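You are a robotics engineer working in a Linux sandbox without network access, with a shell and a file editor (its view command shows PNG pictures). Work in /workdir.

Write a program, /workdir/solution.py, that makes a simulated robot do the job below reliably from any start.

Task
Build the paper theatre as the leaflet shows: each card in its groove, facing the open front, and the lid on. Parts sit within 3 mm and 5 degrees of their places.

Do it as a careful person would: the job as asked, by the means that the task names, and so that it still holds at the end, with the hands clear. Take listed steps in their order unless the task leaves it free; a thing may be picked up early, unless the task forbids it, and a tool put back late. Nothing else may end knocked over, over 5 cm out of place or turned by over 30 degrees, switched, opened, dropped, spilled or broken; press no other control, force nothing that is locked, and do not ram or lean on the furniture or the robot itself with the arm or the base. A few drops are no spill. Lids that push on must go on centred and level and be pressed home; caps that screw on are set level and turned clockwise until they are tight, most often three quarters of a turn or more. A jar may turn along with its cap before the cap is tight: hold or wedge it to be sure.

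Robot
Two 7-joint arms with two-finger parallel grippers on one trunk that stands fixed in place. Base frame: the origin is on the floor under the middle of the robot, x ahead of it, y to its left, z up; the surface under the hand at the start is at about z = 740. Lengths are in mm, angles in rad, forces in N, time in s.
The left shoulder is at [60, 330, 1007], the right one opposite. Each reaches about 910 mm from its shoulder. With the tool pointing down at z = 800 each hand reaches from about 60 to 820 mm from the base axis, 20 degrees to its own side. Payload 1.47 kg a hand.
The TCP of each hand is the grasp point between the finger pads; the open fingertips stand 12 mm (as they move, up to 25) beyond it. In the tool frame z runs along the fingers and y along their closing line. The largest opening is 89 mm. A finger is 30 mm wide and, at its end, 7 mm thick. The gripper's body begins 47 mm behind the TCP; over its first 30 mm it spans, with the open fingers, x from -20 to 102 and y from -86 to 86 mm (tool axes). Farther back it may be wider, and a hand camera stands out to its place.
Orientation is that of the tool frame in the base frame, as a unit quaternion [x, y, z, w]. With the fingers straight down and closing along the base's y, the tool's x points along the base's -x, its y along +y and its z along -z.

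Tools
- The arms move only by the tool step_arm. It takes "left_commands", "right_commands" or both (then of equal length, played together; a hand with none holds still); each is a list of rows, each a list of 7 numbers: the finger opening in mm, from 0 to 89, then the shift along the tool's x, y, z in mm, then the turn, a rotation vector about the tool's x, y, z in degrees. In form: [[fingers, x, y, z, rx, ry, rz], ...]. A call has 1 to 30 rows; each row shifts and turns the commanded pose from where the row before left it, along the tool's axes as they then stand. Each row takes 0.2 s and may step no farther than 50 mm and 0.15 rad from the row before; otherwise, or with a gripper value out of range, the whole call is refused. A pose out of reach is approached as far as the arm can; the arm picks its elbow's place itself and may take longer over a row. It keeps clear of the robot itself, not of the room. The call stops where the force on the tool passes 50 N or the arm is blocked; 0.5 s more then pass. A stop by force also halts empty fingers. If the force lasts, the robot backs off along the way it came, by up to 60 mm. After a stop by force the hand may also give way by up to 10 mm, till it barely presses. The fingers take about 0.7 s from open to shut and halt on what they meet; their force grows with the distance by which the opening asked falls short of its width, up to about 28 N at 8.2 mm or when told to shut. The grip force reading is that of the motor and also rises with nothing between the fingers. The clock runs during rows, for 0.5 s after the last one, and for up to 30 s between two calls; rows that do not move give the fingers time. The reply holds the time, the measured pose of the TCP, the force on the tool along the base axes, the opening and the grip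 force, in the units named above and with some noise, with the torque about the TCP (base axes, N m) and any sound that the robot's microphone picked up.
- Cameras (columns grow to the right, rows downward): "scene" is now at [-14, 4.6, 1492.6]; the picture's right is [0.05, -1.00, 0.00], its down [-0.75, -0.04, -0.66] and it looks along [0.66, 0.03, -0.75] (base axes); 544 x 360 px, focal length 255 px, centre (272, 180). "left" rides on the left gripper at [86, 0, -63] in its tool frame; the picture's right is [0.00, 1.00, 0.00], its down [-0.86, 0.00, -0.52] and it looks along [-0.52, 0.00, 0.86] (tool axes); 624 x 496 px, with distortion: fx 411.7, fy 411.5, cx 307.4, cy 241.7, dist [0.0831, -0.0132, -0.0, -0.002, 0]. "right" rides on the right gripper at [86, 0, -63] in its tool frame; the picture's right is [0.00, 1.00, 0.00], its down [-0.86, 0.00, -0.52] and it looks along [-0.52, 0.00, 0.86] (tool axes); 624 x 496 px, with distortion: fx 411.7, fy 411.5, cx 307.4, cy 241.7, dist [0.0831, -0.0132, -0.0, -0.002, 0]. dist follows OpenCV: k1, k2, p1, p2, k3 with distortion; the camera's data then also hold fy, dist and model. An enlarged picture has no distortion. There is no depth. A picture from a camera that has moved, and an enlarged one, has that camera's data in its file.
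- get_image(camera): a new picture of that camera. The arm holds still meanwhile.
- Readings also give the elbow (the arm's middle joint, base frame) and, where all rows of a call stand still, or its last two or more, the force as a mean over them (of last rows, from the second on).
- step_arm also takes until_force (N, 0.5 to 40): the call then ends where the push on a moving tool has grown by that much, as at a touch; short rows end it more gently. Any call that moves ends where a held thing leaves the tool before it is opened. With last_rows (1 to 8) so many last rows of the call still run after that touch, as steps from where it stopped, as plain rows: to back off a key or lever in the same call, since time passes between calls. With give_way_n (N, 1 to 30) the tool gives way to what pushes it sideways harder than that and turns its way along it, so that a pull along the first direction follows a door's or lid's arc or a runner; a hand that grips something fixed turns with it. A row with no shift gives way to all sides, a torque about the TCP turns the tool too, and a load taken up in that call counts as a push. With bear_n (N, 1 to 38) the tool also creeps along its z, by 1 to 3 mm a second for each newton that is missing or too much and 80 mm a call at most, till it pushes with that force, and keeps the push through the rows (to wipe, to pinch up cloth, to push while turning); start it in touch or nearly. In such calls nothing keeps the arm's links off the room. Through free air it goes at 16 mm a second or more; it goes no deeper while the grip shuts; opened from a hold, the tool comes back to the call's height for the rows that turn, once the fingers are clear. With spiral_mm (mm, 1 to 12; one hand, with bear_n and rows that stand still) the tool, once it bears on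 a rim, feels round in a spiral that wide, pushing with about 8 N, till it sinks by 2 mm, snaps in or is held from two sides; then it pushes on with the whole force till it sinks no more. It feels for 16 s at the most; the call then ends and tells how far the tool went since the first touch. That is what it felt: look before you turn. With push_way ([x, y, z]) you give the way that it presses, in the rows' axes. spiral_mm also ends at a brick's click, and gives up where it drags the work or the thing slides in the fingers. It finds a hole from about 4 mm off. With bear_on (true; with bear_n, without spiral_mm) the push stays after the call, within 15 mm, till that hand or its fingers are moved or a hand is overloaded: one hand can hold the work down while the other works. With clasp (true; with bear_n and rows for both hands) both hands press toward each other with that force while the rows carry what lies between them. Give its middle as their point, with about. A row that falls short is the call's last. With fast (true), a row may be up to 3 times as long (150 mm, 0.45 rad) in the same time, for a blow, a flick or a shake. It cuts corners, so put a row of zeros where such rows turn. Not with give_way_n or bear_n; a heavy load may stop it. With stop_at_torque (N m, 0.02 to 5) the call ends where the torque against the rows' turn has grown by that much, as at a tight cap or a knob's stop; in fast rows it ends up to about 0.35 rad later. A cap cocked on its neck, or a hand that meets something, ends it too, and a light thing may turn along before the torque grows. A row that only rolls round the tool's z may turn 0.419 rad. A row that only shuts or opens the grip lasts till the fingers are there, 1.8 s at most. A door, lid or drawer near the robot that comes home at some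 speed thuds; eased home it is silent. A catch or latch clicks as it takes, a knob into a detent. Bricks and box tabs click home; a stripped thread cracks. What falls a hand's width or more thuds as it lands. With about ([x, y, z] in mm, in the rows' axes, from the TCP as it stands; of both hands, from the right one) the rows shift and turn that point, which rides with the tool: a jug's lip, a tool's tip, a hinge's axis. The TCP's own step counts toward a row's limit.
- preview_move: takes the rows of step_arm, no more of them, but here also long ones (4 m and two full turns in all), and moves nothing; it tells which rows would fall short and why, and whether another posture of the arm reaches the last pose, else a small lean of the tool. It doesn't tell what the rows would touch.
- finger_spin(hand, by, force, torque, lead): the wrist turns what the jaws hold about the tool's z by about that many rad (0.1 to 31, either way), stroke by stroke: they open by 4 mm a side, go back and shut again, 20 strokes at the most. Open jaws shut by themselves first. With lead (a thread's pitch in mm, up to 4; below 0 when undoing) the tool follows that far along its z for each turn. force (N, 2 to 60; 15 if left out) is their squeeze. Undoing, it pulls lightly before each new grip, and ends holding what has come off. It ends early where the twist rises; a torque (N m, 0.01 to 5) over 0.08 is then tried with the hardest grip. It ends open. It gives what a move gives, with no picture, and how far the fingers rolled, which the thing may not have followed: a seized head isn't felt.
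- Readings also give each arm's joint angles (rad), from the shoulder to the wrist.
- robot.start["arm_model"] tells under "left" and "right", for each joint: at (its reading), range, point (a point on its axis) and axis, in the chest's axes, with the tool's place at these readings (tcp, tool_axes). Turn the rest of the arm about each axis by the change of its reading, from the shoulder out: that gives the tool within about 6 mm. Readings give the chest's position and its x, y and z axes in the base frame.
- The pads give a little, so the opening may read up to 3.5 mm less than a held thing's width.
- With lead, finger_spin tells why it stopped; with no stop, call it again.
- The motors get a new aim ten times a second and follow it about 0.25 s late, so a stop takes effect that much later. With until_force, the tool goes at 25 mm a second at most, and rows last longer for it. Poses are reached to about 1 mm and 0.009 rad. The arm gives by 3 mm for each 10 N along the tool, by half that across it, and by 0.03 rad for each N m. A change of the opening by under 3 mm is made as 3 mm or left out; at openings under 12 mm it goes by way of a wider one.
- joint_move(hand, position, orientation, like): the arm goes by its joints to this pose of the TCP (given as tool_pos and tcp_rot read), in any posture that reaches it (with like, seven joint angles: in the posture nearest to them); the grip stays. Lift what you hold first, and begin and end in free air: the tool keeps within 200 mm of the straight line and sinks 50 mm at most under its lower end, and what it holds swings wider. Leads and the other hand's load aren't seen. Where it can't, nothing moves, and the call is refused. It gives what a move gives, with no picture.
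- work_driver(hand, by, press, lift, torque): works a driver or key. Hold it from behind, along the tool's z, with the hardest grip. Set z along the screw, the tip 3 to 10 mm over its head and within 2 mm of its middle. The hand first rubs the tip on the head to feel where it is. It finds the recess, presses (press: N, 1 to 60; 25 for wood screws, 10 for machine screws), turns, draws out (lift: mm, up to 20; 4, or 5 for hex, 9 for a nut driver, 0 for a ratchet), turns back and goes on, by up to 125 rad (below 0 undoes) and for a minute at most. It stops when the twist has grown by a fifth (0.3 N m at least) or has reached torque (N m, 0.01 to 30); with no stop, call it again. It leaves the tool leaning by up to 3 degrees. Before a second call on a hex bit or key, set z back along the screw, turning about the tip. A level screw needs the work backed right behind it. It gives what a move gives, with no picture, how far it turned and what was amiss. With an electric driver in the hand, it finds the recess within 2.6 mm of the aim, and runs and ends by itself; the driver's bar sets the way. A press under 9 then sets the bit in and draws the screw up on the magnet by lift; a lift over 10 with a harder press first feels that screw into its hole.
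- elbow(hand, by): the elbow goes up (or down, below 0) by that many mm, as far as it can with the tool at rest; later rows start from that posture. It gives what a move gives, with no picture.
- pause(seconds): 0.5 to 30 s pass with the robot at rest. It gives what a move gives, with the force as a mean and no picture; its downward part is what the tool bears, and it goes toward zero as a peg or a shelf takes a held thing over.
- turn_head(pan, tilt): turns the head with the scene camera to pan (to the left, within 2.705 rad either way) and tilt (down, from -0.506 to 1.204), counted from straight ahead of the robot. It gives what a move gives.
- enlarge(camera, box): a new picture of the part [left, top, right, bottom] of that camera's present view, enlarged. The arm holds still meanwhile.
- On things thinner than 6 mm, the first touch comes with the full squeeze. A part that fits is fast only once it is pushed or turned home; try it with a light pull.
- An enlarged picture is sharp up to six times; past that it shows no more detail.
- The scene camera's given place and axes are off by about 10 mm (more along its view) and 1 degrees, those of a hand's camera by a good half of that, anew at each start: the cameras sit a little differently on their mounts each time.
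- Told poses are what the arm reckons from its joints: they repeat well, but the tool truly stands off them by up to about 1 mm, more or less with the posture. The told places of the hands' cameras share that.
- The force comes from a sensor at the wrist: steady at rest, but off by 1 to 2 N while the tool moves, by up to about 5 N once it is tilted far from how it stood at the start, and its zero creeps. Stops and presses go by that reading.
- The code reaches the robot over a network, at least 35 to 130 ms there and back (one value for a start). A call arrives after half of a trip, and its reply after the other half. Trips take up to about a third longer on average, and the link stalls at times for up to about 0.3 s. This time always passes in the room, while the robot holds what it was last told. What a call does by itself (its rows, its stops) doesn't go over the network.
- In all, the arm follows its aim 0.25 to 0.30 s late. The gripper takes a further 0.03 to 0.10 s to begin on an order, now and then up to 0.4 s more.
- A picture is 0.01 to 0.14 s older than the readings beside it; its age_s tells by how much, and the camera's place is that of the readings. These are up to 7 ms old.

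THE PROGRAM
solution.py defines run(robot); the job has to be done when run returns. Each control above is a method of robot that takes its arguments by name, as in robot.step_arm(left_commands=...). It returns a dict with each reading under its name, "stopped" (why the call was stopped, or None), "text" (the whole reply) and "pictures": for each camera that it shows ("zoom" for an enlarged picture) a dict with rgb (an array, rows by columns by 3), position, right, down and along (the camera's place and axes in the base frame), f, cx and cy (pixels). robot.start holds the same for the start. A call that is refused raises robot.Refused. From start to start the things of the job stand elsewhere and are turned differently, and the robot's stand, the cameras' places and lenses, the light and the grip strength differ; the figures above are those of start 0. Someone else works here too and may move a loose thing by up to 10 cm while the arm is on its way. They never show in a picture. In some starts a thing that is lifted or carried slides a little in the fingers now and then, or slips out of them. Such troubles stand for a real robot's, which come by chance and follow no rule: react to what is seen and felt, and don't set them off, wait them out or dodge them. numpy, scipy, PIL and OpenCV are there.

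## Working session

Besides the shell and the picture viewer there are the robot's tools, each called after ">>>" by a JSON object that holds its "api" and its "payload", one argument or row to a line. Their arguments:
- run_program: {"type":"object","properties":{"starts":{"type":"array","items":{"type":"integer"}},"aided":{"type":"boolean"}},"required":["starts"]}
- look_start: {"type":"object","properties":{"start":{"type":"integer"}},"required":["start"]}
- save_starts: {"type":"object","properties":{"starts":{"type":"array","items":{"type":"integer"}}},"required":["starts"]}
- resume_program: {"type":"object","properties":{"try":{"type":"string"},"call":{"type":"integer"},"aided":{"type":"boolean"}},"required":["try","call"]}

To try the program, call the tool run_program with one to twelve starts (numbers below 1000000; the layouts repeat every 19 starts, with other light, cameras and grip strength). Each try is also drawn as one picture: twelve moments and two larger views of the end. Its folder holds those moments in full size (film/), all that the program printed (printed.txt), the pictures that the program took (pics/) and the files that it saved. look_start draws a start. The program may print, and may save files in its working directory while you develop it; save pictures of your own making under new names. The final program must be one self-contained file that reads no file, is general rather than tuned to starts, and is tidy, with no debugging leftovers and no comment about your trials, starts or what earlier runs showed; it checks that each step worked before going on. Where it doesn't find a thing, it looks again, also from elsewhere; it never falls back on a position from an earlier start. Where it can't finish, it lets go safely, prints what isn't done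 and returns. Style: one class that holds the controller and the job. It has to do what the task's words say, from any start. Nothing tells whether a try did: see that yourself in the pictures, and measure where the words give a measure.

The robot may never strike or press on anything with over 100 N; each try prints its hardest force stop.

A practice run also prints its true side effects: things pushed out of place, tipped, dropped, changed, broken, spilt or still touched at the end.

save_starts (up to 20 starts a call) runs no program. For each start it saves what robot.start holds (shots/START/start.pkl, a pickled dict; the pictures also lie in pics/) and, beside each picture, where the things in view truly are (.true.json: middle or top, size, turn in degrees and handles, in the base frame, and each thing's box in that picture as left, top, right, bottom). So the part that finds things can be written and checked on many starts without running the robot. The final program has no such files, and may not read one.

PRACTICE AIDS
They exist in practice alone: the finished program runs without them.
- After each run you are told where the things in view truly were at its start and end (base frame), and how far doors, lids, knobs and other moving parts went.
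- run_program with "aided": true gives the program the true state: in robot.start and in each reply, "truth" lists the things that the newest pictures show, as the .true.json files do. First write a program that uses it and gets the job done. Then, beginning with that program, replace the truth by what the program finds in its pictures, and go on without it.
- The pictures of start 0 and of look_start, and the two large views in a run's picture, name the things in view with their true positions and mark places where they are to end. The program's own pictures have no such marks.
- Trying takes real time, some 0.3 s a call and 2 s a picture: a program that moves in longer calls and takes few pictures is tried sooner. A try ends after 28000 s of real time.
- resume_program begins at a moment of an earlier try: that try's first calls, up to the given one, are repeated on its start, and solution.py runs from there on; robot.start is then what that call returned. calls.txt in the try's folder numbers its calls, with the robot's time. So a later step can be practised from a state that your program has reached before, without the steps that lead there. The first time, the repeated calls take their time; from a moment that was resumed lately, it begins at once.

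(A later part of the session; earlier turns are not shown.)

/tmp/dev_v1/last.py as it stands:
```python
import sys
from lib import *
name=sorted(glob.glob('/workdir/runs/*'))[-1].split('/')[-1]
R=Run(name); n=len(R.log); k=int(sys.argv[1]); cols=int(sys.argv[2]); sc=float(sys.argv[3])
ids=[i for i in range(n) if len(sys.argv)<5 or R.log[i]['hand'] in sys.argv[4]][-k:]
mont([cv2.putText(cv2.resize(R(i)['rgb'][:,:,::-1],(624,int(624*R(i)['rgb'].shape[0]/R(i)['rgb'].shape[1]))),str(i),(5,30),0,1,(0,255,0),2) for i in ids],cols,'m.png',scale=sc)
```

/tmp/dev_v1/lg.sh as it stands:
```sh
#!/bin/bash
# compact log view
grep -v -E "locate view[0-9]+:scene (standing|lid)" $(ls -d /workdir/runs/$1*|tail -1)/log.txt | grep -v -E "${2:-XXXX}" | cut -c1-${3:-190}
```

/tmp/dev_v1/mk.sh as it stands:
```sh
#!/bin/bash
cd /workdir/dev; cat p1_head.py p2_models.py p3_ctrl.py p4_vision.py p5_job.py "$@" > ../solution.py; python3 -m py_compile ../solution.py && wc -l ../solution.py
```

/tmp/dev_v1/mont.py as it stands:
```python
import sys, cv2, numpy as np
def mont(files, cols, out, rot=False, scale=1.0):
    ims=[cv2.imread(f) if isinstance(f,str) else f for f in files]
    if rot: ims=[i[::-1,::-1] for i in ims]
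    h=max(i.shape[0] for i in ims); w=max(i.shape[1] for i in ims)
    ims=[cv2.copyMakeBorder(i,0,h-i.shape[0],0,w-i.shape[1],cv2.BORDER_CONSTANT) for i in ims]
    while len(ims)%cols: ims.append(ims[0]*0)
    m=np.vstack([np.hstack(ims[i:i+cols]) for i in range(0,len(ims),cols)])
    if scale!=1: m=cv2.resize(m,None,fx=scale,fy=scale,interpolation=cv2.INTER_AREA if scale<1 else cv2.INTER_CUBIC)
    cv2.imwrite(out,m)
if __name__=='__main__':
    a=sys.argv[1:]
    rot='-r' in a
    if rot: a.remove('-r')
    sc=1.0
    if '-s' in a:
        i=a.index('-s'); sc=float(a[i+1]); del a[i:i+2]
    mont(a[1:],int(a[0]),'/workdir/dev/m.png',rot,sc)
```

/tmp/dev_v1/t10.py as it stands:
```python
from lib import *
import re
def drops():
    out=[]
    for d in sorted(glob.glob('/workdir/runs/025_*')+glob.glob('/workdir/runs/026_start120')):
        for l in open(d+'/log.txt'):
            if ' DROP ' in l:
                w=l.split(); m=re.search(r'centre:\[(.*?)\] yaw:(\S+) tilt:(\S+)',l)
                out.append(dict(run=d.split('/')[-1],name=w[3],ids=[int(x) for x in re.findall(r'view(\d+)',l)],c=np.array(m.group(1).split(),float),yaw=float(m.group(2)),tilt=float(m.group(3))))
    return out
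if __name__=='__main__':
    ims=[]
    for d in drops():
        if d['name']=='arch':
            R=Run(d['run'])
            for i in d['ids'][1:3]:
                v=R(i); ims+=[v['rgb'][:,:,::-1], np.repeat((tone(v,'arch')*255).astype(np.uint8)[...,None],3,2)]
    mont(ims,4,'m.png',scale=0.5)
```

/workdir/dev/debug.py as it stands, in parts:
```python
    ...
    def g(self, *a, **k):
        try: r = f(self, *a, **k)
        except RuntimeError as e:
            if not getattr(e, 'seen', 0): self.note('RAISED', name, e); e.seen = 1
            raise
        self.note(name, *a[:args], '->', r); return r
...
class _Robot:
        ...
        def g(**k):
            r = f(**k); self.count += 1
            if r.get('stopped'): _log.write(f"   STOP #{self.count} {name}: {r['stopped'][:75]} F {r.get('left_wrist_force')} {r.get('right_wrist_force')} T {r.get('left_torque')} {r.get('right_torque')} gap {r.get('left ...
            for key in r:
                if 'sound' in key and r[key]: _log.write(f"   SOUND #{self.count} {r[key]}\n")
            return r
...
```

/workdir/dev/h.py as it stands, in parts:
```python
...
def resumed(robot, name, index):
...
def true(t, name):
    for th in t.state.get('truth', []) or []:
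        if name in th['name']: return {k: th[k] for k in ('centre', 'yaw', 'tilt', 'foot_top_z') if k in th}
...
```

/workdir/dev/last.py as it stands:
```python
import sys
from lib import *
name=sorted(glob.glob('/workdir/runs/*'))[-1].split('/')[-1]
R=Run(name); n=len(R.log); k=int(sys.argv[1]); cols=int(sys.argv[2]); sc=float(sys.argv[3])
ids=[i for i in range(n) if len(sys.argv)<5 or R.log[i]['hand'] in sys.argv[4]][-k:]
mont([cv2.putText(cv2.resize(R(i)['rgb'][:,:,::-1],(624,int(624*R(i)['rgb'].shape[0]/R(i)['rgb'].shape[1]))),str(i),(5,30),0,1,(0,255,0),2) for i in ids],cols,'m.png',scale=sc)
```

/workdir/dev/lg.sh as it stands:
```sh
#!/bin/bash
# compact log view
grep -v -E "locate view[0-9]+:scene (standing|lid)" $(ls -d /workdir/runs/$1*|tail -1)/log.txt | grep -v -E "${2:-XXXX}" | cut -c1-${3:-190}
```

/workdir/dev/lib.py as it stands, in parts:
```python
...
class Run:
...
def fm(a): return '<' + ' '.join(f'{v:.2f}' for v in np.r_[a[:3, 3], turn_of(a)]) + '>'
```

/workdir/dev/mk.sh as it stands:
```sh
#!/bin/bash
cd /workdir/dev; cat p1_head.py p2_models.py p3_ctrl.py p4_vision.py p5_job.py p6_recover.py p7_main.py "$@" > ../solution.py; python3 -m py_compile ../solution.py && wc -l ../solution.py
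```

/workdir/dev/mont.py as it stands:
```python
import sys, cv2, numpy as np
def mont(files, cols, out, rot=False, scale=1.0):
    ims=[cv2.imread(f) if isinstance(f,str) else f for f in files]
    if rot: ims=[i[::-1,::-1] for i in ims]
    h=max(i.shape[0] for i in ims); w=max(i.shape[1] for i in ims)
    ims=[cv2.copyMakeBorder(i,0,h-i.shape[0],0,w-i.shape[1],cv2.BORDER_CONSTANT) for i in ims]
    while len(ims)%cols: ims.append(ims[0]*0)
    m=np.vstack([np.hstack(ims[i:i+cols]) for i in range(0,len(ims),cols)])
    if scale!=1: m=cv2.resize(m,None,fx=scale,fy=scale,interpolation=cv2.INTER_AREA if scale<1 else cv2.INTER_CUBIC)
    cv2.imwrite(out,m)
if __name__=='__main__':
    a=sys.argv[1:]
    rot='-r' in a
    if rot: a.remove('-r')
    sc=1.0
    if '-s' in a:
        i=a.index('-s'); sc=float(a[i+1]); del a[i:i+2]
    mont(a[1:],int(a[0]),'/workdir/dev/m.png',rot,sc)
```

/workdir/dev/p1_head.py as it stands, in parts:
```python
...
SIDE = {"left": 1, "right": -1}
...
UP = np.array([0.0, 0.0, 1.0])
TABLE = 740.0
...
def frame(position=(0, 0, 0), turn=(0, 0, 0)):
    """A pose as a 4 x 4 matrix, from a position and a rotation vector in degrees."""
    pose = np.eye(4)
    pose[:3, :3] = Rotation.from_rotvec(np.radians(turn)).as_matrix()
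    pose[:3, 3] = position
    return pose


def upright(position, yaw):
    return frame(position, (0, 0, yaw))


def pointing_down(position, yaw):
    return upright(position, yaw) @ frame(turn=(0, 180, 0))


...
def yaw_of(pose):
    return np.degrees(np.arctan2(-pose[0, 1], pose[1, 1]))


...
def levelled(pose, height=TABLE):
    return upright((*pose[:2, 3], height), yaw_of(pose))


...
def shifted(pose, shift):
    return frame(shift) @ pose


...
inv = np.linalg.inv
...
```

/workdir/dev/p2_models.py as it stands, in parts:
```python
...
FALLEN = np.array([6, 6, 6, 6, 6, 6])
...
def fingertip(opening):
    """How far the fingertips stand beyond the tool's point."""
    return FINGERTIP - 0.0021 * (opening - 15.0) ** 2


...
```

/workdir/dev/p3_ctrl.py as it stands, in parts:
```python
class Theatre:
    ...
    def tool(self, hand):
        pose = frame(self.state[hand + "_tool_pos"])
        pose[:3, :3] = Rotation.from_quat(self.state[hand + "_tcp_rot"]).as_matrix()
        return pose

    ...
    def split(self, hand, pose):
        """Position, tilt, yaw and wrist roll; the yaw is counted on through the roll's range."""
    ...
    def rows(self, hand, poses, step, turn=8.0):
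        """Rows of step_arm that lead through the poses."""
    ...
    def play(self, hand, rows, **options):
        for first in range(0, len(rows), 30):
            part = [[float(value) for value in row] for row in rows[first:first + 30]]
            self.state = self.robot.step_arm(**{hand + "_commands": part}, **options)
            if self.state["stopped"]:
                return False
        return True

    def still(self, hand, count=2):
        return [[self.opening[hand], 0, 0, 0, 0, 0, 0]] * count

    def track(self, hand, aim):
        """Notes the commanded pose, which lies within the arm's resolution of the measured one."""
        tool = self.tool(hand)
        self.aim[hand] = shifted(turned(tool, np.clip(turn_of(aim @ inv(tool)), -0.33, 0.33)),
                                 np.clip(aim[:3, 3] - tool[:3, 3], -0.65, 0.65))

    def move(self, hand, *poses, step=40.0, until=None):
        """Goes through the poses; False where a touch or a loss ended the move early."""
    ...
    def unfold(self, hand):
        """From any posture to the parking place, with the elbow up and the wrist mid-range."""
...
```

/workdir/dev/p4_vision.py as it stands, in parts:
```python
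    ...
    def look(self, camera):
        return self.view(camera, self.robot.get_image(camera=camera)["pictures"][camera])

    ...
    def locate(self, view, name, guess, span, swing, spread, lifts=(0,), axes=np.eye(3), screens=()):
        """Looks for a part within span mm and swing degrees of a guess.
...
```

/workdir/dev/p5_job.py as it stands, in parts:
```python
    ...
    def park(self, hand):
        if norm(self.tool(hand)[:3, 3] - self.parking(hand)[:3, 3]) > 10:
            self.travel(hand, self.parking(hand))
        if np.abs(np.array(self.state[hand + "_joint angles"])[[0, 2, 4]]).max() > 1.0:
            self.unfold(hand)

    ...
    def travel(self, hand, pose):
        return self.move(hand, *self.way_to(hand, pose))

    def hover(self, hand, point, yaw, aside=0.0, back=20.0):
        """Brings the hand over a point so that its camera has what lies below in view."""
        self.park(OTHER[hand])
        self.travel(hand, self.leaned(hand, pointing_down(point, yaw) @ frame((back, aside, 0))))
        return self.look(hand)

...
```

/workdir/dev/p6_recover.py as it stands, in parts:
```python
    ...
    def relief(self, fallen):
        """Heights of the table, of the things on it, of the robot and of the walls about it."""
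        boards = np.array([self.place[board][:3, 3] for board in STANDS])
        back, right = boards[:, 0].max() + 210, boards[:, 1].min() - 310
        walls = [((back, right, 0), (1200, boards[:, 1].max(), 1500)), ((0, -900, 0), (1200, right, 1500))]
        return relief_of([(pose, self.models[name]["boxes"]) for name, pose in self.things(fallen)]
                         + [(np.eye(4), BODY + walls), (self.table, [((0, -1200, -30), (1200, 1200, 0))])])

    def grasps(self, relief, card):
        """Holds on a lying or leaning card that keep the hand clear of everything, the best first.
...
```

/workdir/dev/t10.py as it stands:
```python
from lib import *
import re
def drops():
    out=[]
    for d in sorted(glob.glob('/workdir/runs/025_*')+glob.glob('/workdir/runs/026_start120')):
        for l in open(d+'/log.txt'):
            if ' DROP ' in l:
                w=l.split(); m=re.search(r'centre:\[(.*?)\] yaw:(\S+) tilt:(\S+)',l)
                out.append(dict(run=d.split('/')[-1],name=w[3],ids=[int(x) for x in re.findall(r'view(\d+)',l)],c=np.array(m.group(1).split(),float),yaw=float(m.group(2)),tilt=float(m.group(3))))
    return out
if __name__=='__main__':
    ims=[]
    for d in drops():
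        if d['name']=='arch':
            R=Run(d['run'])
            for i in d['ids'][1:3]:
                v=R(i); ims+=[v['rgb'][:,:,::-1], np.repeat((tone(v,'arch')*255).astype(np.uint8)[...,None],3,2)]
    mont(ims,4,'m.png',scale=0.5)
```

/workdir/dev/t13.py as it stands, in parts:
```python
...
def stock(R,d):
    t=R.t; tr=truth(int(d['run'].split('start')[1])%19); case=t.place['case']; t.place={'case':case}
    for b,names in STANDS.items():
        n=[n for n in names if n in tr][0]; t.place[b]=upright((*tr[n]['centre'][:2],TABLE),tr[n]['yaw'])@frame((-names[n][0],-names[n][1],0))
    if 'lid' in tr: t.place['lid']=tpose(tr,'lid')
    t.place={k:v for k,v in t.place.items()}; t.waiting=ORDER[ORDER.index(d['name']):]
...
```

```bash
cd /workdir/dev; cat > t15.py <<'E'
from t13 import *
data=pickle.load(open('fallen.pkl','rb'))
for k,(d,p) in enumerate(data):
    if p is None: print(k,'none'); continue
    R=Run(d['run']); R(d['ids'][0]); stock(R,d); t=R.t
    if p[2,1]<0: p=p@frame(turn=(0,0,180))
    t0=time.time(); rel=t.relief(d['name']); g=t.grasps(rel,p)
    loc=inv(t.place['case'])@p
    print(f"{k:2} {d['name']:8} xy {p[0,3]:4.0f} {p[1,3]:4.0f} z {d['c'][2]-740:5.1f} tilt {np.degrees(np.arccos(p[2,1])):4.0f} incase {(np.abs(loc[:2,3])<(68,56)).all()*1} n {len(g):4} deep {sum(x[3][5]>=7 for x in g):4}", g[0] if g else '', f'{time.time()-t0:.1f}s')
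E
python3 t15.py | sed 's/np.float64//g'; grep -h "DROP lid" ../runs/025*/log.txt | cut -c1-150
```

```text
 0 sky      xy  491   27 z 119.0 tilt   89 incase 1 n 1532 deep 1532 ('left', False, 28, (0, 0, (0.0), 0, 0, 20.0, 0)) 0.5s
 1 pine     xy  631  368 z  13.0 tilt    8 incase 0 n   56 deep    8 ('left', True, 24, (1, 0, (35.0), 0, (33.81893768147107), 7, 11.5)) 0.4s
 2 cottage  xy  534 -168 z  19.0 tilt    0 incase 0 n  112 deep   66 ('right', True, 24, (3, 0, (0.0), 0, (41.85660585603789), 14, 11.5)) 0.4s
 3 fence    xy  295   30 z   5.0 tilt    6 incase 0 n   43 deep    0 ('left', True, 24, (3, 0, (-35.0), 0, (42.06119790944791), 4, 11.5)) 0.4s
 4 mountain xy  476   34 z 134.0 tilt   90 incase 1 n 1626 deep 1626 ('left', False, 28, (2, 0, (0.0), 0, 0, 20.0, 0)) 0.5s
 5 pine     xy  649  448 z  51.0 tilt   90 incase 0 n  791 deep  791 ('left', False, 28, (2, 0, (0.0), 0, 0, 20.0, 0)) 0.5s
 6 cottage  xy  536 -169 z  19.0 tilt    0 incase 0 n    0 deep    0  0.3s
 7 orchard  xy  419  278 z   4.0 tilt    4 incase 0 n    0 deep    0  0.4s
 8 arch     xy  306   59 z   1.0 tilt    1 incase 0 n    0 deep    0  0.4s
 9 sky      xy  624 -147 z  51.0 tilt   81 incase 0 n 1068 deep 1068 ('right', False, 28, (0, 0, (0.0), 0, 0, 20.0, 0)) 0.5s
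10 mountain xy  515  302 z  13.0 tilt    8 incase 0 n   12 deep    4 ('left', True, 24, (1, 0, (35.0), 0, (41.82440884284471), 7, 11.5)) 0.4s
11 cottage  xy  566 -253 z  22.0 tilt   12 incase 0 n  252 deep  106 ('right', True, 24, (3, 180, (-26.25), 0, (31.817321406524968), 14, 11.5)) 0.4s
12 orchard  xy  424   49 z 120.0 tilt   90 incase 1 n 1708 deep 1676 ('left', False, 28, (2, 0, (0.0), 0, 0, 20.0, 0)) 0.5s
13 fence    xy  410   50 z 130.0 tilt   89 incase 1 n 1718 deep 1718 ('left', False, 28, (0, 180, (0.0), 0, 0, 20.0, 0)) 0.5s
14 sky      xy  625 -247 z  48.0 tilt   68 incase 0 n  883 deep  883 ('right', False, 28, (0, 0, (0.0), 0, 0, 20.0, 0)) 0.4s
15 mountain xy  556  176 z   5.0 tilt    5 incase 0 n    0 deep    0  0.4s
16 pine     xy  487  167 z   6.0 tilt    4 incase 0 n   10 deep    1 ('left', True, 24, (3, 0, (35.0), 0, (37.615258238092494), 7, 11.5)) 0.4s
17 cottage  xy  462 -159 z  19.0 tilt    0 incase 0 n  190 deep  104 ('left', True, 24, (2, 180, (0.0), 0, (42.20399197848138), 14, 11.5)) 0.4s
18 orchard  xy  342  238 z   1.0 tilt    0 incase 0 n    0 deep    0  0.4s
19 arch     xy  776  269 z  33.0 tilt   19 incase 0 n  109 deep   63 ('left', True, 24, (1, 0, (0.0), 0, (41.967600981358), 14, 11.5)) 0.4s
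20 cottage  xy  439   27 z 120.0 tilt   71 incase 1 n 1790 deep 1754 ('left', False, 28, (0, 0, (0.0), 0, 0, 20.0, 0)) 0.5s
21 orchard  xy  505  403 z  11.0 tilt   13 incase 0 n   92 deep    6 ('left', True, 24, (1, 0, (35.0), 0, (42.102578986620635), 7, 11.5)) 0.4s
22 arch     xy  397   49 z 115.0 tilt   15 incase 1 n  558 deep  381 ('left', False, 28, (2, 180, (0.0), 0, 12, 20.0, 0)) 0.5s
23 sky      xy  625 -291 z  19.0 tilt    1 incase 0 n    0 deep    0  0.4s
24 mountain xy  472   33 z 116.0 tilt   70 incase 1 n 1650 deep 1650 ('left', False, 28, (0, 0, (0.0), 0, 0, 20.0, 0)) 0.4s
25 cottage  xy  447   32 z 147.0 tilt   84 incase 1 n 1648 deep 1648 ('left', False, 28, (2, 0, (0.0), 0, 0, 20.0, 0)) 0.5s
26 orchard  xy  506  234 z   7.0 tilt    1 incase 0 n   20 deep    0 ('right', True, 24, (1, 0, (8.75), 0, (41.773706019614785), 4, 11.5)) 0.4s
27 sky      xy  433   82 z  57.0 tilt   81 incase 1 n    0 deep    0  0.4s
28 mountain xy  422   80 z 119.0 tilt   73 incase 1 n 1716 deep 1680 ('left', False, 28, (0, 0, (0.0), 0, 0, 20.0, 0)) 0.5s
29 cottage  xy  436   69 z 118.0 tilt   81 incase 1 n 1190 deep 1190 ('left', False, 28, (0, 180, (0.0), 0, 0, 20.0, 0)) 0.5s
30 orchard  xy  398  293 z   1.0 tilt    0 incase 0 n    0 deep    0  0.4s
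31 fence    xy  680  -41 z  51.0 tilt   90 incase 0 n  871 deep  871 ('right', False, 28, (0, 0, (0.0), 0, 0, 20.0, 0)) 0.5s
32 arch     xy  716  407 z  13.0 tilt    8 incase 0 n   20 deep    0 ('left', True, 24, (3, 0, (-17.5), 0, (41.87434492848328), 4, 11.5)) 0.4s
33 sky      xy  569 -140 z  15.0 tilt   10 incase 0 n    1 deep    0 ('left', True, 24, (3, 0, (0.0), 0, (41.988171531291904), 1, 11.5)) 0.4s
34 mountain xy  473   64 z 134.0 tilt   86 incase 1 n 1682 deep 1682 ('left', False, 28, (0, 0, (0.0), 0, 0, 20.0, 0)) 0.5s
35 pine     xy  460   72 z  59.0 tilt   88 incase 1 n  869 deep  869 ('left', False, 28, (0, 0, (0.0), 0, 0, 20.0, 0)) 0.5s
36 fence    xy  543  -44 z  13.0 tilt   12 incase 0 n   16 deep    0 ('right', True, 24, (3, 0, (8.75), 0, (29.811477360668377), 4, 11.5)) 0.3s
37 pine     xy  598  454 z  13.0 tilt    9 incase 0 n   43 deep    6 ('left', True, 24, (3, 0, (-35.0), 0, (33.8856061735453), 7, 11.5)) 0.5s
433.4 #233 DROP lid 5/14 [486.20 -133.50 975.40] {centre:[513.00 -231.00 763.00] yaw:-76.00 tilt:0 foot_top_z:[746.00 780.00]} view78:right view79:rig
381.4 #204 DROP lid 3/12 [513.20 -98.50 974.60] {centre:[529.00 -130.00 763.00] yaw:-93.00 tilt:0 foot_top_z:[746.00 780.00]} view76:right view77:righ
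487.4 #268 DROP lid 8/12 [444.50 47.10 945.60] {centre:[448.00 -60.00 812.00] yaw:-81.00 tilt:49 foot_top_z:[743.00 881.00]} view100:right view101:rig
361.8 #181 DROP lid 3/13 [515.70 -133.00 974.80] {centre:[530.00 -163.00 766.00] yaw:-103.00 tilt:3 foot_top_z:[746.00 787.00]} view58:right view59:ri
414.3 #220 DROP lid 12/13 [453.80 25.70 914.90] {centre:[452.00 29.00 863.00] yaw:-85.00 tilt:3 foot_top_z:[842.00 884.00]} view74:right view75:right 
381.9 #183 DROP lid 4/12 [473.80 -50.10 974.70] {centre:[488.00 -129.00 764.00] yaw:-89.00 tilt:1 foot_top_z:[746.00 782.00]} view58:right view59:righ
```

```bash
cd /workdir/dev; cat x10.py; tail -n 12 ../runs/027_start101/log.txt | cut -c1-200; ls ../runs/015_start101 ../runs/015_start101/film | tr '\n' ' '; ls ../runs/027_start101; python3 - <<'E'
from lib import *
R=Run('015_start101'); print(len(R.log)); v=R(len(R.log)-1); print({k:fm(p) for k,p in R.t.place.items()})
E
```

```text
def _run(robot):
    t = resumed(robot, '014_start101', 22)
    for hh in SIDE: t.unfold(hh)
    h = 'left'
    t.note(t.arm, robot.start['arm_model']['left']['range'])
    eye = t.eye(t.overview)[:3, 3]
    P = np.array([420, 20, 1080.])
    d = (eye - P) / norm(eye - P); tilt = np.degrees(np.arcsin(d[2]))
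    for yaw, ops in ((0, (0, 20, 40, 60, 89)), (90, (20,))):
        pose = turned(pointing_down(P, yaw + 180), (0, tilt, 0))
        t.move(h, pose)
        for op in ops:
            t.grip(h, float(op)); t.zoom(carry(pose, (0, 0, -80)), 480)
    t.park(h)
    for hand, x, y, swing in (('left', 190, 0, 0), ('left', 250, 0, 0), ('left', 190, 60, -30), ('left', 190, 0, -45), ('left', 190, -100, -30), ('left', 250, -100, -30), ('left', 170, 560, 0), ('left', 170, 620, 0), ('left', 290, 560, 0), ('left', 290, 620, 0), ('left', 170, 560, -30), ('left', 170, 560, 30)):
        res = []
        for flip in (90, -90):
            pose = turned(turned(pointing_down((x - 15, y, 755), flip), (0, -45, 0)), (0, 0, swing))
            rows = t.rows(hand, [shifted(pose, UP * 200), pose], 400)
            rows = [list(map(float, r)) for r in rows]
            M = np.eye(4); merged = []
            for i, r in enumerate(rows):
                M = M @ frame(r[1:4], r[4:7])
                if i % 3 == 2 or i >= len(rows) - 2: merged.append([r[0], *map(float, M[:3, 3]), *map(float, turn_of(M))]); M = np.eye(4)
            r = robot.preview_move(**{hand + '_commands': merged})
            res.append((len(merged), 'ok' if 'every row' in r['text'] else r['text'][:260].replace('\n', ' ')))
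        t.note(hand, x, y, swing, res)
403.2 #24 left 250 0 0 [[3 ok] [11 left hand would fall short: row 11 (row 11: the arm would meet the robot's body; short by 3.0 mm and 0.0 rad; no clear posture reaches the last pose from here; it do
403.2 #26 left 190 60 -30 [[5 left hand would fall short: row 5 (row 5: the arm would meet the robot's body; short by 12.0 mm and 0.0 rad; no clear posture reaches the last pose from here)] [10 left h
403.2 #28 left 190 0 -45 [[5 left hand would fall short: row 5 (row 5: the arm would meet the robot's body; short by 14.0 mm and 0.0 rad; no clear posture reaches the last pose from here)] [9 left han
403.2 #30 left 190 -100 -30 [[5 left hand would fall short: row 5 (row 5: the arm would meet the robot's body; short by 12.0 mm and 0.0 rad; no clear posture reaches the last pose from here)] [10 left
403.2 #32 left 250 -100 -30 [[5 ok] [10 ok]]
403.2 #34 left 170 560 0 [[3 ok] [11 ok]]
403.2 #36 left 170 620 0 [[3 ok] [11 ok]]
403.2 #38 left 290 560 0 [[3 ok] [11 ok]]
403.2 #40 left 290 620 0 [[3 ok] [11 ok]]
403.2 #42 left 170 560 -30 [[17 ok] [10 ok]]
403.2 #44 left 170 560 30 [[5 left hand would fall short: row 5 (row 5: joint 2, 4 at its end (1 is at the shoulder); short by 174.0 mm and 0.0 rad; another posture of the arm reaches the last pose)] 
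real 38
../runs/015_start101: calls.txt film film.png log.txt pics printed.txt solution.py views.pkl  ../runs/015_start101/film: 00_0s.png 01_25s.png 02_54s.png 03_85s.png 04_108s.png 05_122s.png 06_147s.png 07_180s.png 08_216s.png 09_272s.png 10_326s.png 11_368s.png calls.txt
film
film.png
log.txt
pics
printed.txt
solution.py
views.pkl
33
{'case': '<449.72 30.29 740.00 0.10 0.03 -90.22>'}
```

View /workdir/runs/015_start101/film/11_368s.png

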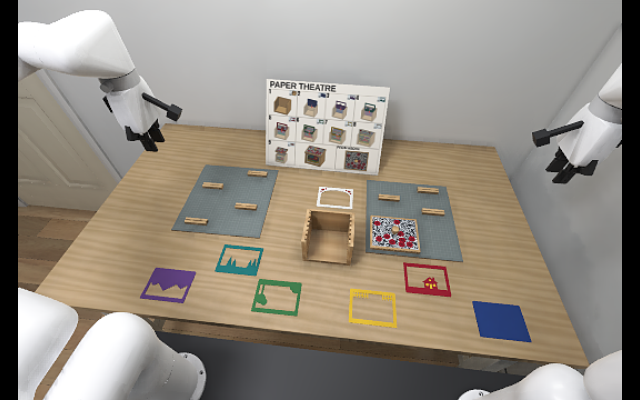

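```bash
cd /workdir/dev; tail -n 3 ../runs/015_start101/calls.txt | cut -c1-200;  grep -i drop ../runs/015_start101/log.txt | cut -c1-200; tail -n 12 ../runs/015_start101/log.txt | cut -c1-200; tail -n 22 ../runs/024_start101/solution.py
```

```text
155 363.9 s get_image
156 367.6 s step_arm
157 367.7 s enlarge
322.5 #91 grip right 30.00 -> 30.00
326.4 #93 lies fence view27:right
330.1 #94 locate view1:scene standing arch -> [0.87 <728.42 315.26 789.23 2.50 -0.24 -88.00>]
330.1 #94 locate view2:scene standing arch -> [0.85 <727.33 314.71 790.32 2.63 -0.28 -88.04>]
330.1 #94 locate view3:scene standing arch -> [0.38 <420.67 -106.05 792.42 -0.55 0.62 -67.60>]
334.8 #96 locate view28:left standing arch -> [0.89 <721.29 312.91 791.68 -1.83 2.09 -89.37>]
340.9 #99 grip left 0.00 -> 1.50
346.6 #102 shown arch -90 view29:scene
352.3 #104 shown arch 90 view30:scene
359.9 #106 grip left 30.00 -> 30.00
363.8 #108 lies arch view31:left
real 205

def _run(robot):
    t = resumed(robot, '014_start101', 22)
    for hh in SIDE: t.unfold(hh)
    h = 'left'
    c = upright((282, 451, 740), 90)
    c = push(t, h, c, 0, 170); t.note(c, true(t, 'mountain'))
    c = push(t, h, c, 3, 150, 150, op=80); t.note(c, true(t, 'mountain'))
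    c = push(t, h, c, 1, 150, -150, op=80); t.note(c, true(t, 'mountain'))
    c = push(t, h, c, 3, 100, -110, op=80); t.note(c, true(t, 'mountain'))
    c = push(t, h, c, 1, 100, 110, op=80); t.note(c, true(t, 'mountain'))
    t.park(h)
    for x in (170, 300):
      for y in (580, 650):
        for down in (0, 20):
          for swing in (0, 30):
            for roll in (90, -90):
                pose = turned(frame((x - 35, y, 745), (0, 90 + down, 0)) @ frame(turn=(0, 0, roll)), (0, 0, swing))
                rows = t.rows(h, [shifted(pose, UP * 200), pose], 400)
                r = robot.preview_move(left_commands=[[float(v) for v in row] for row in rows[:30]])
                t.note(x, y, down, swing, roll, len(rows), r['text'][:230].replace('\n', ' '))
    t.note(list(r))
```

```bash
cd /workdir/dev; python3 - <<'E'
import cv2,numpy as np
from mont import mont
ims=[cv2.imread(f'/workdir/shots/{i}/pics/000_scene.png') for i in range(19)]
mont(ims,5,'m.png',scale=0.5)
E
```

```text
(no output)
```

View /workdir/dev/m.png

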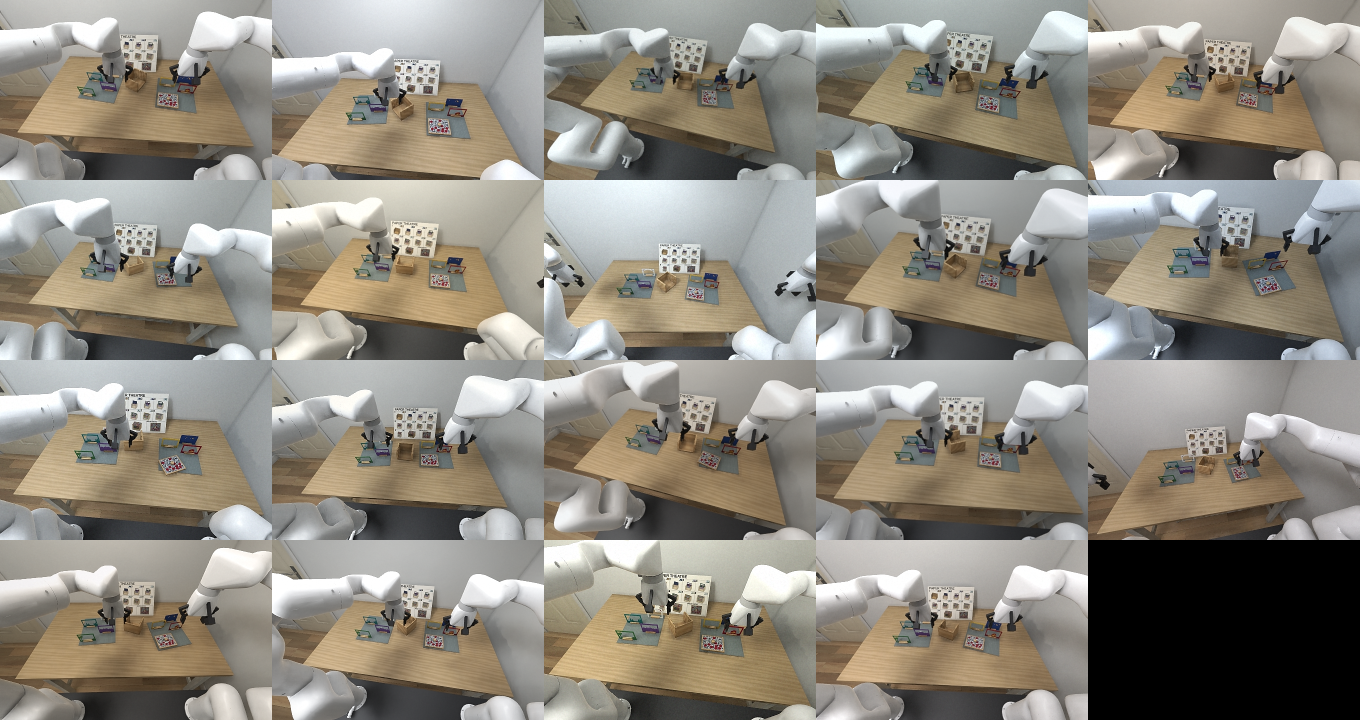

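```bash
cd /workdir/dev; cat > x13.py <<'E'

def stroke(t, h, flat, edge, veer, length, op=60.0, force=6, step=8, floor=740.0, pitch=2.0):
    half, wide = ((60, 45), (45, 60))[edge % 2]; t.opening[h] = op
    F = flat @ frame(turn=(0, 0, 90 * edge)); way = F[:3, :3] @ (np.cos(np.radians(veer)), np.sin(np.radians(veer)), 0)
    side = -np.clip(half * np.tan(np.radians(veer)), -(wide - 38), wide - 38)
    holds = [F @ frame((-half, side, 0), (0, pitch, 0)) @ pointing_down((-15, 0, fingertip(op)), f) for f in (0, 180)]
    hold = min(holds, key=lambda q: abs(t.split(h, q)[1]))
    start = shifted(hold, -7 * way)
    t.travel(h, shifted(start, UP * 12)); t.move(h, shifted(start, UP * -6), step=1.5, until=3)
    t.play(h, t.still(h, 4), bear_n=force); t.track(h, t.tool(h)); dz = t.aim[h][2, 3] - start[2, 3]
    t.play(h, t.rows(h, [shifted(hold, way * length + UP * dz)], step) + t.still(h), bear_n=force)
    t.track(h, t.tool(h))
    t.move(h, shifted(t.aim[h], UP * 3 - way * 3), shifted(t.aim[h], UP * 160 - way * 3))
    t.look(h)
    return shifted(flat, way * length)
def _run(robot):
    t = resumed(robot, '014_start101', 22)
    for hh in SIDE: t.unfold(hh)
    h = 'left'
    for hh, y in (('left', 120), ('right', -120)):
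        t.hover(hh, (380, y, TABLE + 260), 180)
    t.park('right')
    c = upright((282, 451, 740), 90)
    for edge, veer, length in ((0, -20, 100), (0, -30, 60), (3, 20, 100), (3, -30, 60), (1, 40, 60), (2, -25, 60), (1, -25, 80)):
        c = stroke(t, h, c, edge, veer, length); tr = true(t, 'mountain'); t.note(edge, veer, length, c, tr)
        if tr: c = upright((*tr['centre'][:2], 740), yaw_of(c))
E
./mk.sh debug.py h.py x13.py
```

```text
1469 ../solution.py
```

>>> {"api": "resume_program", "payload": {
  "try": "015_start101",
  "call": 157,
  "aided": true
}}

```text
start 101: the program ran to its end; ended at 496 s after 61 calls; force stops 0; side effects: none; picture: runs/032_start101/film.png
truly, at the start (base frame, mm): theatre case middle [608.0, 122.0, 791.0], turned 88.0 degrees; sky card middle [705.0, -291.0, 791.0], turned -90.0 degrees; mountain card middle [563.0, 312.0, 791.0], turned -90.0 degrees; pine card middle [642.0, 453.0, 791.0], turned -90.0 degrees; cottage card middle [610.0, -296.0, 791.0], turned -90.0 degrees; orchard card middle [487.0, 452.0, 791.0], turned -90.0 degrees; fence card middle [656.0, -156.0, 791.0], turned -90.0 degrees; arch card middle [721.0, 313.0, 791.0], turned -90.0 degrees; theatre lid middle [512.0, -166.0, 763.0], turned -90.0 degrees; paper theatre parts board middle [592.0, -221.0, 749.0], turned -90.0 degrees; paper theatre parts board middle [604.0, 382.0, 749.0], turned -90.0 degrees
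truly, at the end (base frame, mm): theatre case middle [450.0, 31.0, 791.0], turned -90.0 degrees; sky card middle [283.0, -421.0, 741.0], turned -90.0 degrees; mountain card middle [364.0, 553.0, 741.0], turned -93.0 degrees; pine card middle [378.0, 281.0, 741.0], turned -90.0 degrees; cottage card middle [377.0, -250.0, 741.0], turned -90.0 degrees; orchard card middle [281.0, 151.0, 741.0], turned -89.0 degrees; fence card middle [281.0, -100.0, 741.0], turned -90.0 degrees; arch card middle [647.0, 24.0, 741.0], turned -90.0 degrees; theatre lid middle [511.0, -166.0, 763.0], turned -90.0 degrees; paper theatre parts board middle [604.0, 383.0, 749.0], turned -90.0 degrees; paper theatre parts board middle [591.0, -221.0, 749.0], turned -90.0 degrees
```

```bash
cd /workdir/dev; ./lg.sh 032 "STOP.*(touch|grown)" 170; python3 last.py 9 3 0.6 leftright
```

```text
   STOP #14 step_arm: stopped in row 10 (left hand): the force on the tool changed by as much as  F [-0.8, 0.2, 1.6] [-0.1, 0.1, -0.5] T [0.02, -0.07, 0.02] [-0.01, 0.0, 
409.9 #19 0 -20 100 <316.20 544.97 740.00 0.00 0.00 90.00> {centre:[294.00 545.00 741.00] yaw:-92.00 tilt:90 foot_top_z:[740.00 742.00]}
   STOP #21 step_arm: stopped in row 9 (left hand): the force on the tool changed by as much as w F [0.2, 0.0, -0.2] [0.6, -0.3, -0.6] T [0.02, 0.06, 0.0] [0.05, 0.09, 0.
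422.8 #26 0 -30 60 <324.00 596.96 740.00 0.00 0.00 90.00> {centre:[303.00 597.00 741.00] yaw:-91.00 tilt:90 foot_top_z:[740.00 742.00]}
   STOP #28 step_arm: stopped in row 9 (left hand): the force on the tool changed by as much as w F [0.0, 0.0, -0.2] [0.2, 0.0, -0.5] T [-0.01, -0.03, 0.0] [0.02, 0.04, 0
438.9 #33 3 20 100 <396.97 631.20 740.00 0.00 0.00 90.00> {centre:[398.00 610.00 741.00] yaw:-90.00 tilt:90 foot_top_z:[740.00 742.00]}
   STOP #35 step_arm: stopped in row 10 (left hand): the force on the tool changed by as much as  F [-0.3, -0.5, -0.3] [-0.2, -0.3, -0.5] T [0.06, -0.05, 0.0] [0.07, -0.0
451.8 #40 3 -30 60 <449.96 580.00 740.00 0.00 0.00 90.00> {centre:[450.00 599.00 741.00] yaw:-90.00 tilt:90 foot_top_z:[740.00 742.00]}
   STOP #42 step_arm: stopped in row 9 (left hand): the force on the tool changed by as much as w F [-0.1, 0.1, -0.1] [0.2, -0.3, -0.3] T [-0.02, -0.02, 0.0] [0.05, 0.05,
465.4 #47 1 40 60 <404.04 560.43 740.00 0.00 0.00 90.00> {centre:[405.00 588.00 741.00] yaw:-90.00 tilt:90 foot_top_z:[740.00 742.00]}
   STOP #49 step_arm: stopped in row 10 (left hand): the force on the tool changed by as much as  F [-0.2, 0.2, -0.3] [0.2, -0.4, -0.1] T [-0.03, 0.0, -0.01] [0.07, 0.04,
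480.6 #54 2 -25 60 <379.64 533.62 740.00 0.00 0.00 90.00> {centre:[399.00 535.00 741.00] yaw:-90.00 tilt:90 foot_top_z:[740.00 742.00]}
   STOP #56 step_arm: stopped in row 6 (left hand): the force on the tool changed by as much as w F [-0.4, 0.4, 0.1] [0.2, -0.1, -0.5] T [-0.03, -0.07, -0.01] [0.03, 0.03
495.5 #61 1 -25 80 <326.50 568.81 740.00 0.00 0.00 90.00> {centre:[364.00 553.00 741.00] yaw:-93.00 tilt:90 foot_top_z:[740.00 742.00]}
real 88
```

View /workdir/dev/m.png

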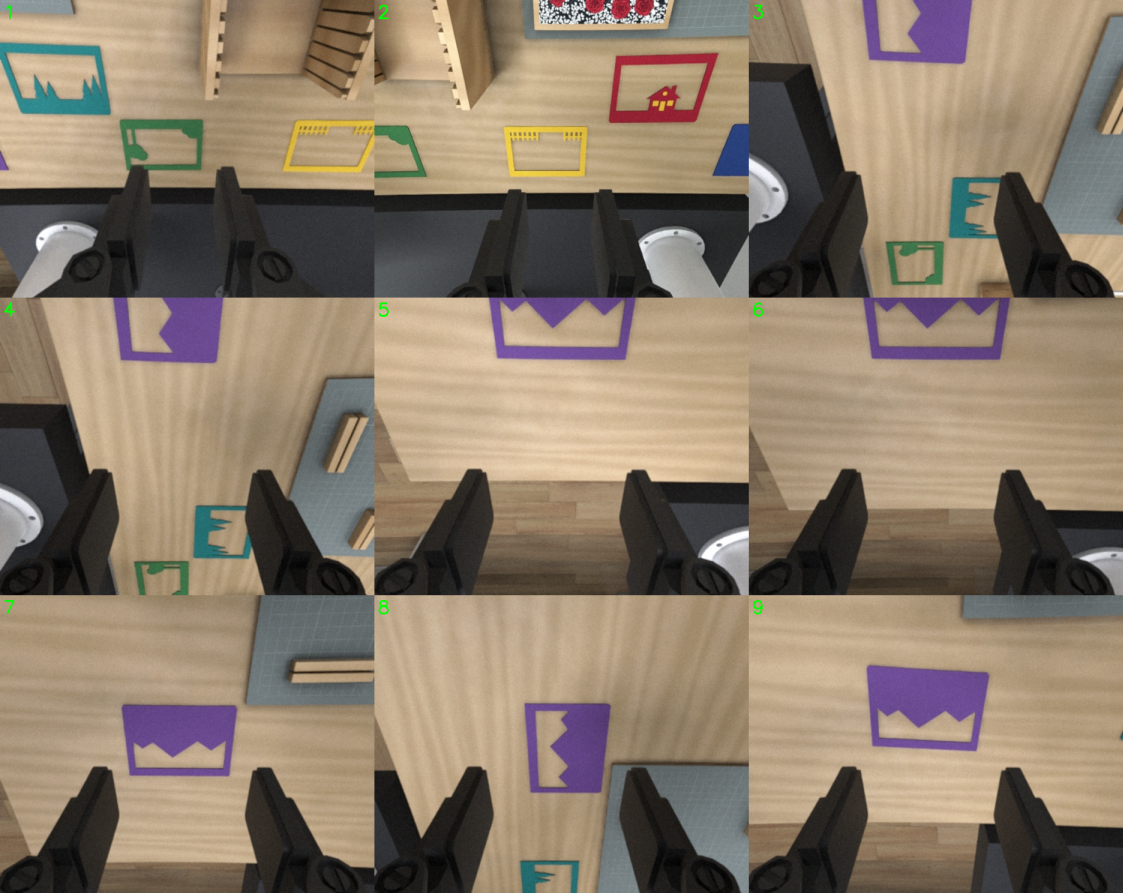

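```bash
cd /workdir/dev; cat > x13.py <<'E'

def stroke(t, h, flat, edge, slant, length, op=60.0, force=6, step=8, floor=740.0, pitch=2.0):
    half, wide = ((60, 45), (45, 60))[edge % 2]; t.opening[h] = op
    F = flat @ frame(turn=(0, 0, 90 * edge))
    side = -np.clip(1.2 * half * np.tan(np.radians(slant)), -(wide - op / 2 - 8), wide - op / 2 - 8)
    G = F @ frame((-half, side, 0), (0, 0, slant)); way = G[:3, 0]
    holds = [G @ frame(turn=(0, pitch, 0)) @ pointing_down((-15, 0, fingertip(op)), f) for f in (0, 180)]
    hold = min(holds, key=lambda q: abs(t.split(h, q)[1]))
    start = shifted(hold, -(7 + (op / 2 + 7) * abs(np.tan(np.radians(slant)))) * way)
    t.travel(h, shifted(start, UP * 12)); t.move(h, shifted(start, UP * -6), step=1.5, until=3)
    t.play(h, t.still(h, 4), bear_n=force); t.track(h, t.tool(h)); dz = t.aim[h][2, 3] - start[2, 3]
    t.play(h, t.rows(h, [shifted(hold, way * length + UP * dz)], step) + t.still(h), bear_n=force)
    t.track(h, t.tool(h))
    t.move(h, shifted(t.aim[h], UP * 3 - way * 3), shifted(t.aim[h], UP * 260 - way * 3))
    v = t.look(h)
    pred = G @ frame((length + half, 0, 0), (0, 0, -90 * edge))
    s, seen = t.locate(v, 'mountain', pred @ frame(UP * 0.75, (90, 0, 0)), 40, 40, FALLEN / (1, 20, 1, 20, 1, 20))
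    seen = seen @ frame(turn=(-90, 0, 0))
    t.note('RES', edge, slant, length, op, s, frame(turn=(0, 0, -90 * edge)) @ inv(pred) @ seen @ frame(turn=(0, 0, 90 * edge)), seen, true(t, 'mountain')['centre'])
    return levelled(seen)
def _run(robot):
    t = resumed(robot, '014_start101', 22)
    for hh in SIDE: t.unfold(hh)
    h = 'left'
    c = upright((282, 451, 740), 90)
    for edge, slant, length, op in ((0, 0, 120, 60), (3, 20, 50, 60), (1, -20, 80, 60), (3, 30, 100, 60), (1, -30, 100, 60), (3, 30, 100, 40), (1, -40, 100, 40), (2, 15, 80, 40), (0, -25, 80, 40)):
        c = stroke(t, h, c, edge, slant, length, op)
E
./mk.sh debug.py h.py x13.py
```

```text
1470 ../solution.py
```

>>> {"api": "resume_program", "payload": {
  "try": "015_start101",
  "call": 157,
  "aided": true
}}

```text
start 101: the program ran to its end; ended at 516 s after 67 calls; force stops 3, the hardest at 65 N; side effects: none; picture: runs/033_start101/film.png
truly, at the start (base frame, mm): theatre case middle [608.0, 122.0, 791.0], turned 88.0 degrees; sky card middle [705.0, -291.0, 791.0], turned -90.0 degrees; mountain card middle [563.0, 312.0, 791.0], turned -90.0 degrees; pine card middle [642.0, 453.0, 791.0], turned -90.0 degrees; cottage card middle [610.0, -296.0, 791.0], turned -90.0 degrees; orchard card middle [487.0, 452.0, 791.0], turned -90.0 degrees; fence card middle [656.0, -156.0, 791.0], turned -90.0 degrees; arch card middle [721.0, 313.0, 791.0], turned -90.0 degrees; theatre lid middle [512.0, -166.0, 763.0], turned -90.0 degrees; paper theatre parts board middle [592.0, -221.0, 749.0], turned -90.0 degrees; paper theatre parts board middle [604.0, 382.0, 749.0], turned -90.0 degrees
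truly, at the end (base frame, mm): theatre case middle [450.0, 31.0, 791.0], turned -90.0 degrees; sky card middle [283.0, -421.0, 741.0], turned -90.0 degrees; mountain card middle [235.0, 545.0, 741.0], turned -89.0 degrees; pine card middle [378.0, 281.0, 741.0], turned -90.0 degrees; cottage card middle [377.0, -250.0, 741.0], turned -90.0 degrees; orchard card middle [281.0, 151.0, 741.0], turned -89.0 degrees; fence card middle [281.0, -100.0, 741.0], turned -90.0 degrees; arch card middle [647.0, 24.0, 741.0], turned -90.0 degrees; theatre lid middle [511.0, -166.0, 763.0], turned -90.0 degrees; paper theatre parts board middle [591.0, -221.0, 749.0], turned -90.0 degrees
```

```bash
cd /workdir/dev; ./lg.sh 033 "STOP.*changed|locate" 170
```

```text
397.1 #13 RES 0 0 120 60 0.85 <0.19 -0.95 0.71 0.00 -0.02 0.04> <282.95 571.19 740.71 0.02 -0.02 90.04> [284.00 571.00 741.00]
412.0 #20 RES 3 20 50 60 0.89 <-31.89 -43.58 0.68 0.03 -0.03 -24.86> <312.18 532.19 740.68 0.01 -0.05 85.18> [313.00 532.00 741.00]
427.3 #27 RES 1 -20 80 60 0.96 <-4.37 -6.80 0.66 0.09 0.01 18.10> <248.74 565.64 740.66 -0.06 0.08 83.28> [249.00 566.00 741.00]
   STOP #31 step_arm: stopped in row 6 (left hand): the force on the tool passed its limit at 62  F [-4.9, 0.2, 2.2] [0.4, 0.1, -0.4] T [-0.05, -0.06, -0.11] [-0.01, 0.07
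440.6 #33 RES 3 30 100 60 0.00 <0.00 0.00 0.75 0.00 0.00 -0.00> <334.67 606.36 740.75 0.00 0.00 113.28> [249.00 566.00 741.00]
456.4 #40 RES 1 -30 100 60 0.40 <0.02 41.50 0.78 0.02 -0.07 4.97> <235.82 579.69 740.78 0.05 0.07 88.25> [236.00 564.00 741.00]
   STOP #44 step_arm: stopped in row 7 (left hand): the force on the tool passed its limit at 65  F [-5.2, -0.1, 2.8] [0.5, -0.2, -0.3] T [-0.04, -0.1, -0.09] [0.05, 0.08
469.7 #46 RES 3 30 100 40 0.00 <0.00 0.00 0.75 0.00 0.00 -0.00> <317.62 618.54 740.75 0.00 0.00 118.25> [242.00 565.00 741.00]
485.8 #53 RES 1 -40 100 40 0.21 <0.83 21.49 0.77 0.01 -0.03 15.10> <225.26 620.30 740.77 0.02 0.03 93.35> [229.00 569.00 741.00]
502.4 #60 RES 2 15 80 40 0.98 <1.12 -18.74 0.76 0.02 0.08 -15.22> <231.42 539.36 740.76 0.06 -0.07 93.13> [233.00 540.00 741.00]
   STOP #65 step_arm: stopped in row 4 (left hand): the force on the tool passed its limit at 50  F [-0.4, 0.3, 0.7] [0.1, -0.2, -0.4] T [0.01, -0.13, 0.01] [0.04, 0.02, 
515.5 #67 RES 0 -25 80 40 0.04 <-55.01 16.86 0.75 -0.00 0.00 23.48> <233.74 563.68 740.75 -0.00 0.00 91.61> [235.00 545.00 741.00]
real 90
```

```bash
cd /workdir/dev; python3 - <<'E'
s=open('x13.py').read()
s=s.replace("""    t.play(h, t.rows(h, [shifted(hold, way * length + UP * dz)], step) + t.still(h), bear_n=force)
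    t.track(h, t.tool(h))
""","""    for d in parts or [length]:
        goal = shifted(hold, way * d + UP * dz)
        t.play(h, t.rows(h, [goal], step) + t.still(h), bear_n=force); t.track(h, goal); t.note('  at', inv(goal) @ t.tool(h), t.state[h + '_wrist_force'])
        if parts: t.look(h)
""").replace("pitch=2.0):","pitch=2.0, parts=()):")
s=s[:s.index("    for edge, slant, length, op in")]+"""    c = stroke(t, h, c, 0, 0, 120)
    c = stroke(t, h, c, 3, 20, 60, parts=(-15, -5, 5, 20, 40, 60))
"""
open('x13.py','w').write(s)
E
./mk.sh debug.py h.py x13.py
```

```text
1472 ../solution.py
```

>>> {"api": "resume_program", "payload": {
  "try": "015_start101",
  "call": 157,
  "aided": true
}}

```text
start 101: the program ran to its end; ended at 419 s after 31 calls; force stops 0; side effects: none; picture: runs/034_start101/film.png
truly, at the start (base frame, mm): theatre case middle [608.0, 122.0, 791.0], turned 88.0 degrees; sky card middle [705.0, -291.0, 791.0], turned -90.0 degrees; mountain card middle [563.0, 312.0, 791.0], turned -90.0 degrees; pine card middle [642.0, 453.0, 791.0], turned -90.0 degrees; cottage card middle [610.0, -296.0, 791.0], turned -90.0 degrees; orchard card middle [487.0, 452.0, 791.0], turned -90.0 degrees; fence card middle [656.0, -156.0, 791.0], turned -90.0 degrees; arch card middle [721.0, 313.0, 791.0], turned -90.0 degrees; theatre lid middle [512.0, -166.0, 763.0], turned -90.0 degrees; paper theatre parts board middle [592.0, -221.0, 749.0], turned -90.0 degrees; paper theatre parts board middle [604.0, 382.0, 749.0], turned -90.0 degrees
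truly, at the end (base frame, mm): theatre case middle [450.0, 31.0, 791.0], turned -90.0 degrees; sky card middle [283.0, -421.0, 741.0], turned -90.0 degrees; mountain card middle [320.0, 536.0, 741.0], turned -99.0 degrees; pine card middle [378.0, 281.0, 741.0], turned -90.0 degrees; cottage card middle [377.0, -250.0, 741.0], turned -90.0 degrees; orchard card middle [281.0, 151.0, 741.0], turned -89.0 degrees; fence card middle [281.0, -100.0, 741.0], turned -90.0 degrees; arch card middle [647.0, 24.0, 741.0], turned -90.0 degrees; theatre lid middle [511.0, -166.0, 763.0], turned -90.0 degrees; paper theatre parts board middle [591.0, -221.0, 749.0], turned -90.0 degrees
```

```bash
cd /workdir/dev; ./lg.sh 034 "STOP.*changed|locate" 170; python3 last.py 7 4 0.5 leftright
```

```text
394.4 #11   at <-0.35 -1.70 -0.39 -0.16 0.22 0.00> [0.20 -3.40 7.00]
397.0 #13 RES 0 0 120 60.00 0.85 <-0.22 -0.29 0.73 0.01 -0.02 0.17> <282.29 570.78 740.73 0.02 -0.01 90.17> [283.00 571.00 741.00]
407.8 #18   at <-0.15 -0.06 0.31 0.10 0.16 0.24> [-1.30 -1.10 4.80]
409.3 #20   at <-0.56 -0.06 0.62 0.34 0.08 0.13> [-2.90 -1.20 6.40]
410.9 #22   at <-0.24 0.00 0.61 0.35 0.08 0.24> [-1.40 -0.20 3.30]
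412.5 #24   at <0.11 -0.32 0.70 0.45 0.10 -0.01> [-3.10 -1.80 6.80]
414.3 #26   at <0.33 -0.03 0.19 0.45 0.10 0.01> [-2.00 -1.20 5.30]
416.0 #28   at <0.35 0.29 0.19 -0.05 -0.34 0.11> [-1.70 -1.10 3.90]
418.8 #31 RES 3 20 60 60.00 0.10 <-43.80 -30.65 0.75 -0.00 -0.00 -5.85> <305.36 543.32 740.75 -0.00 -0.00 104.32> [320.00 536.00 741.00]
real 34
```

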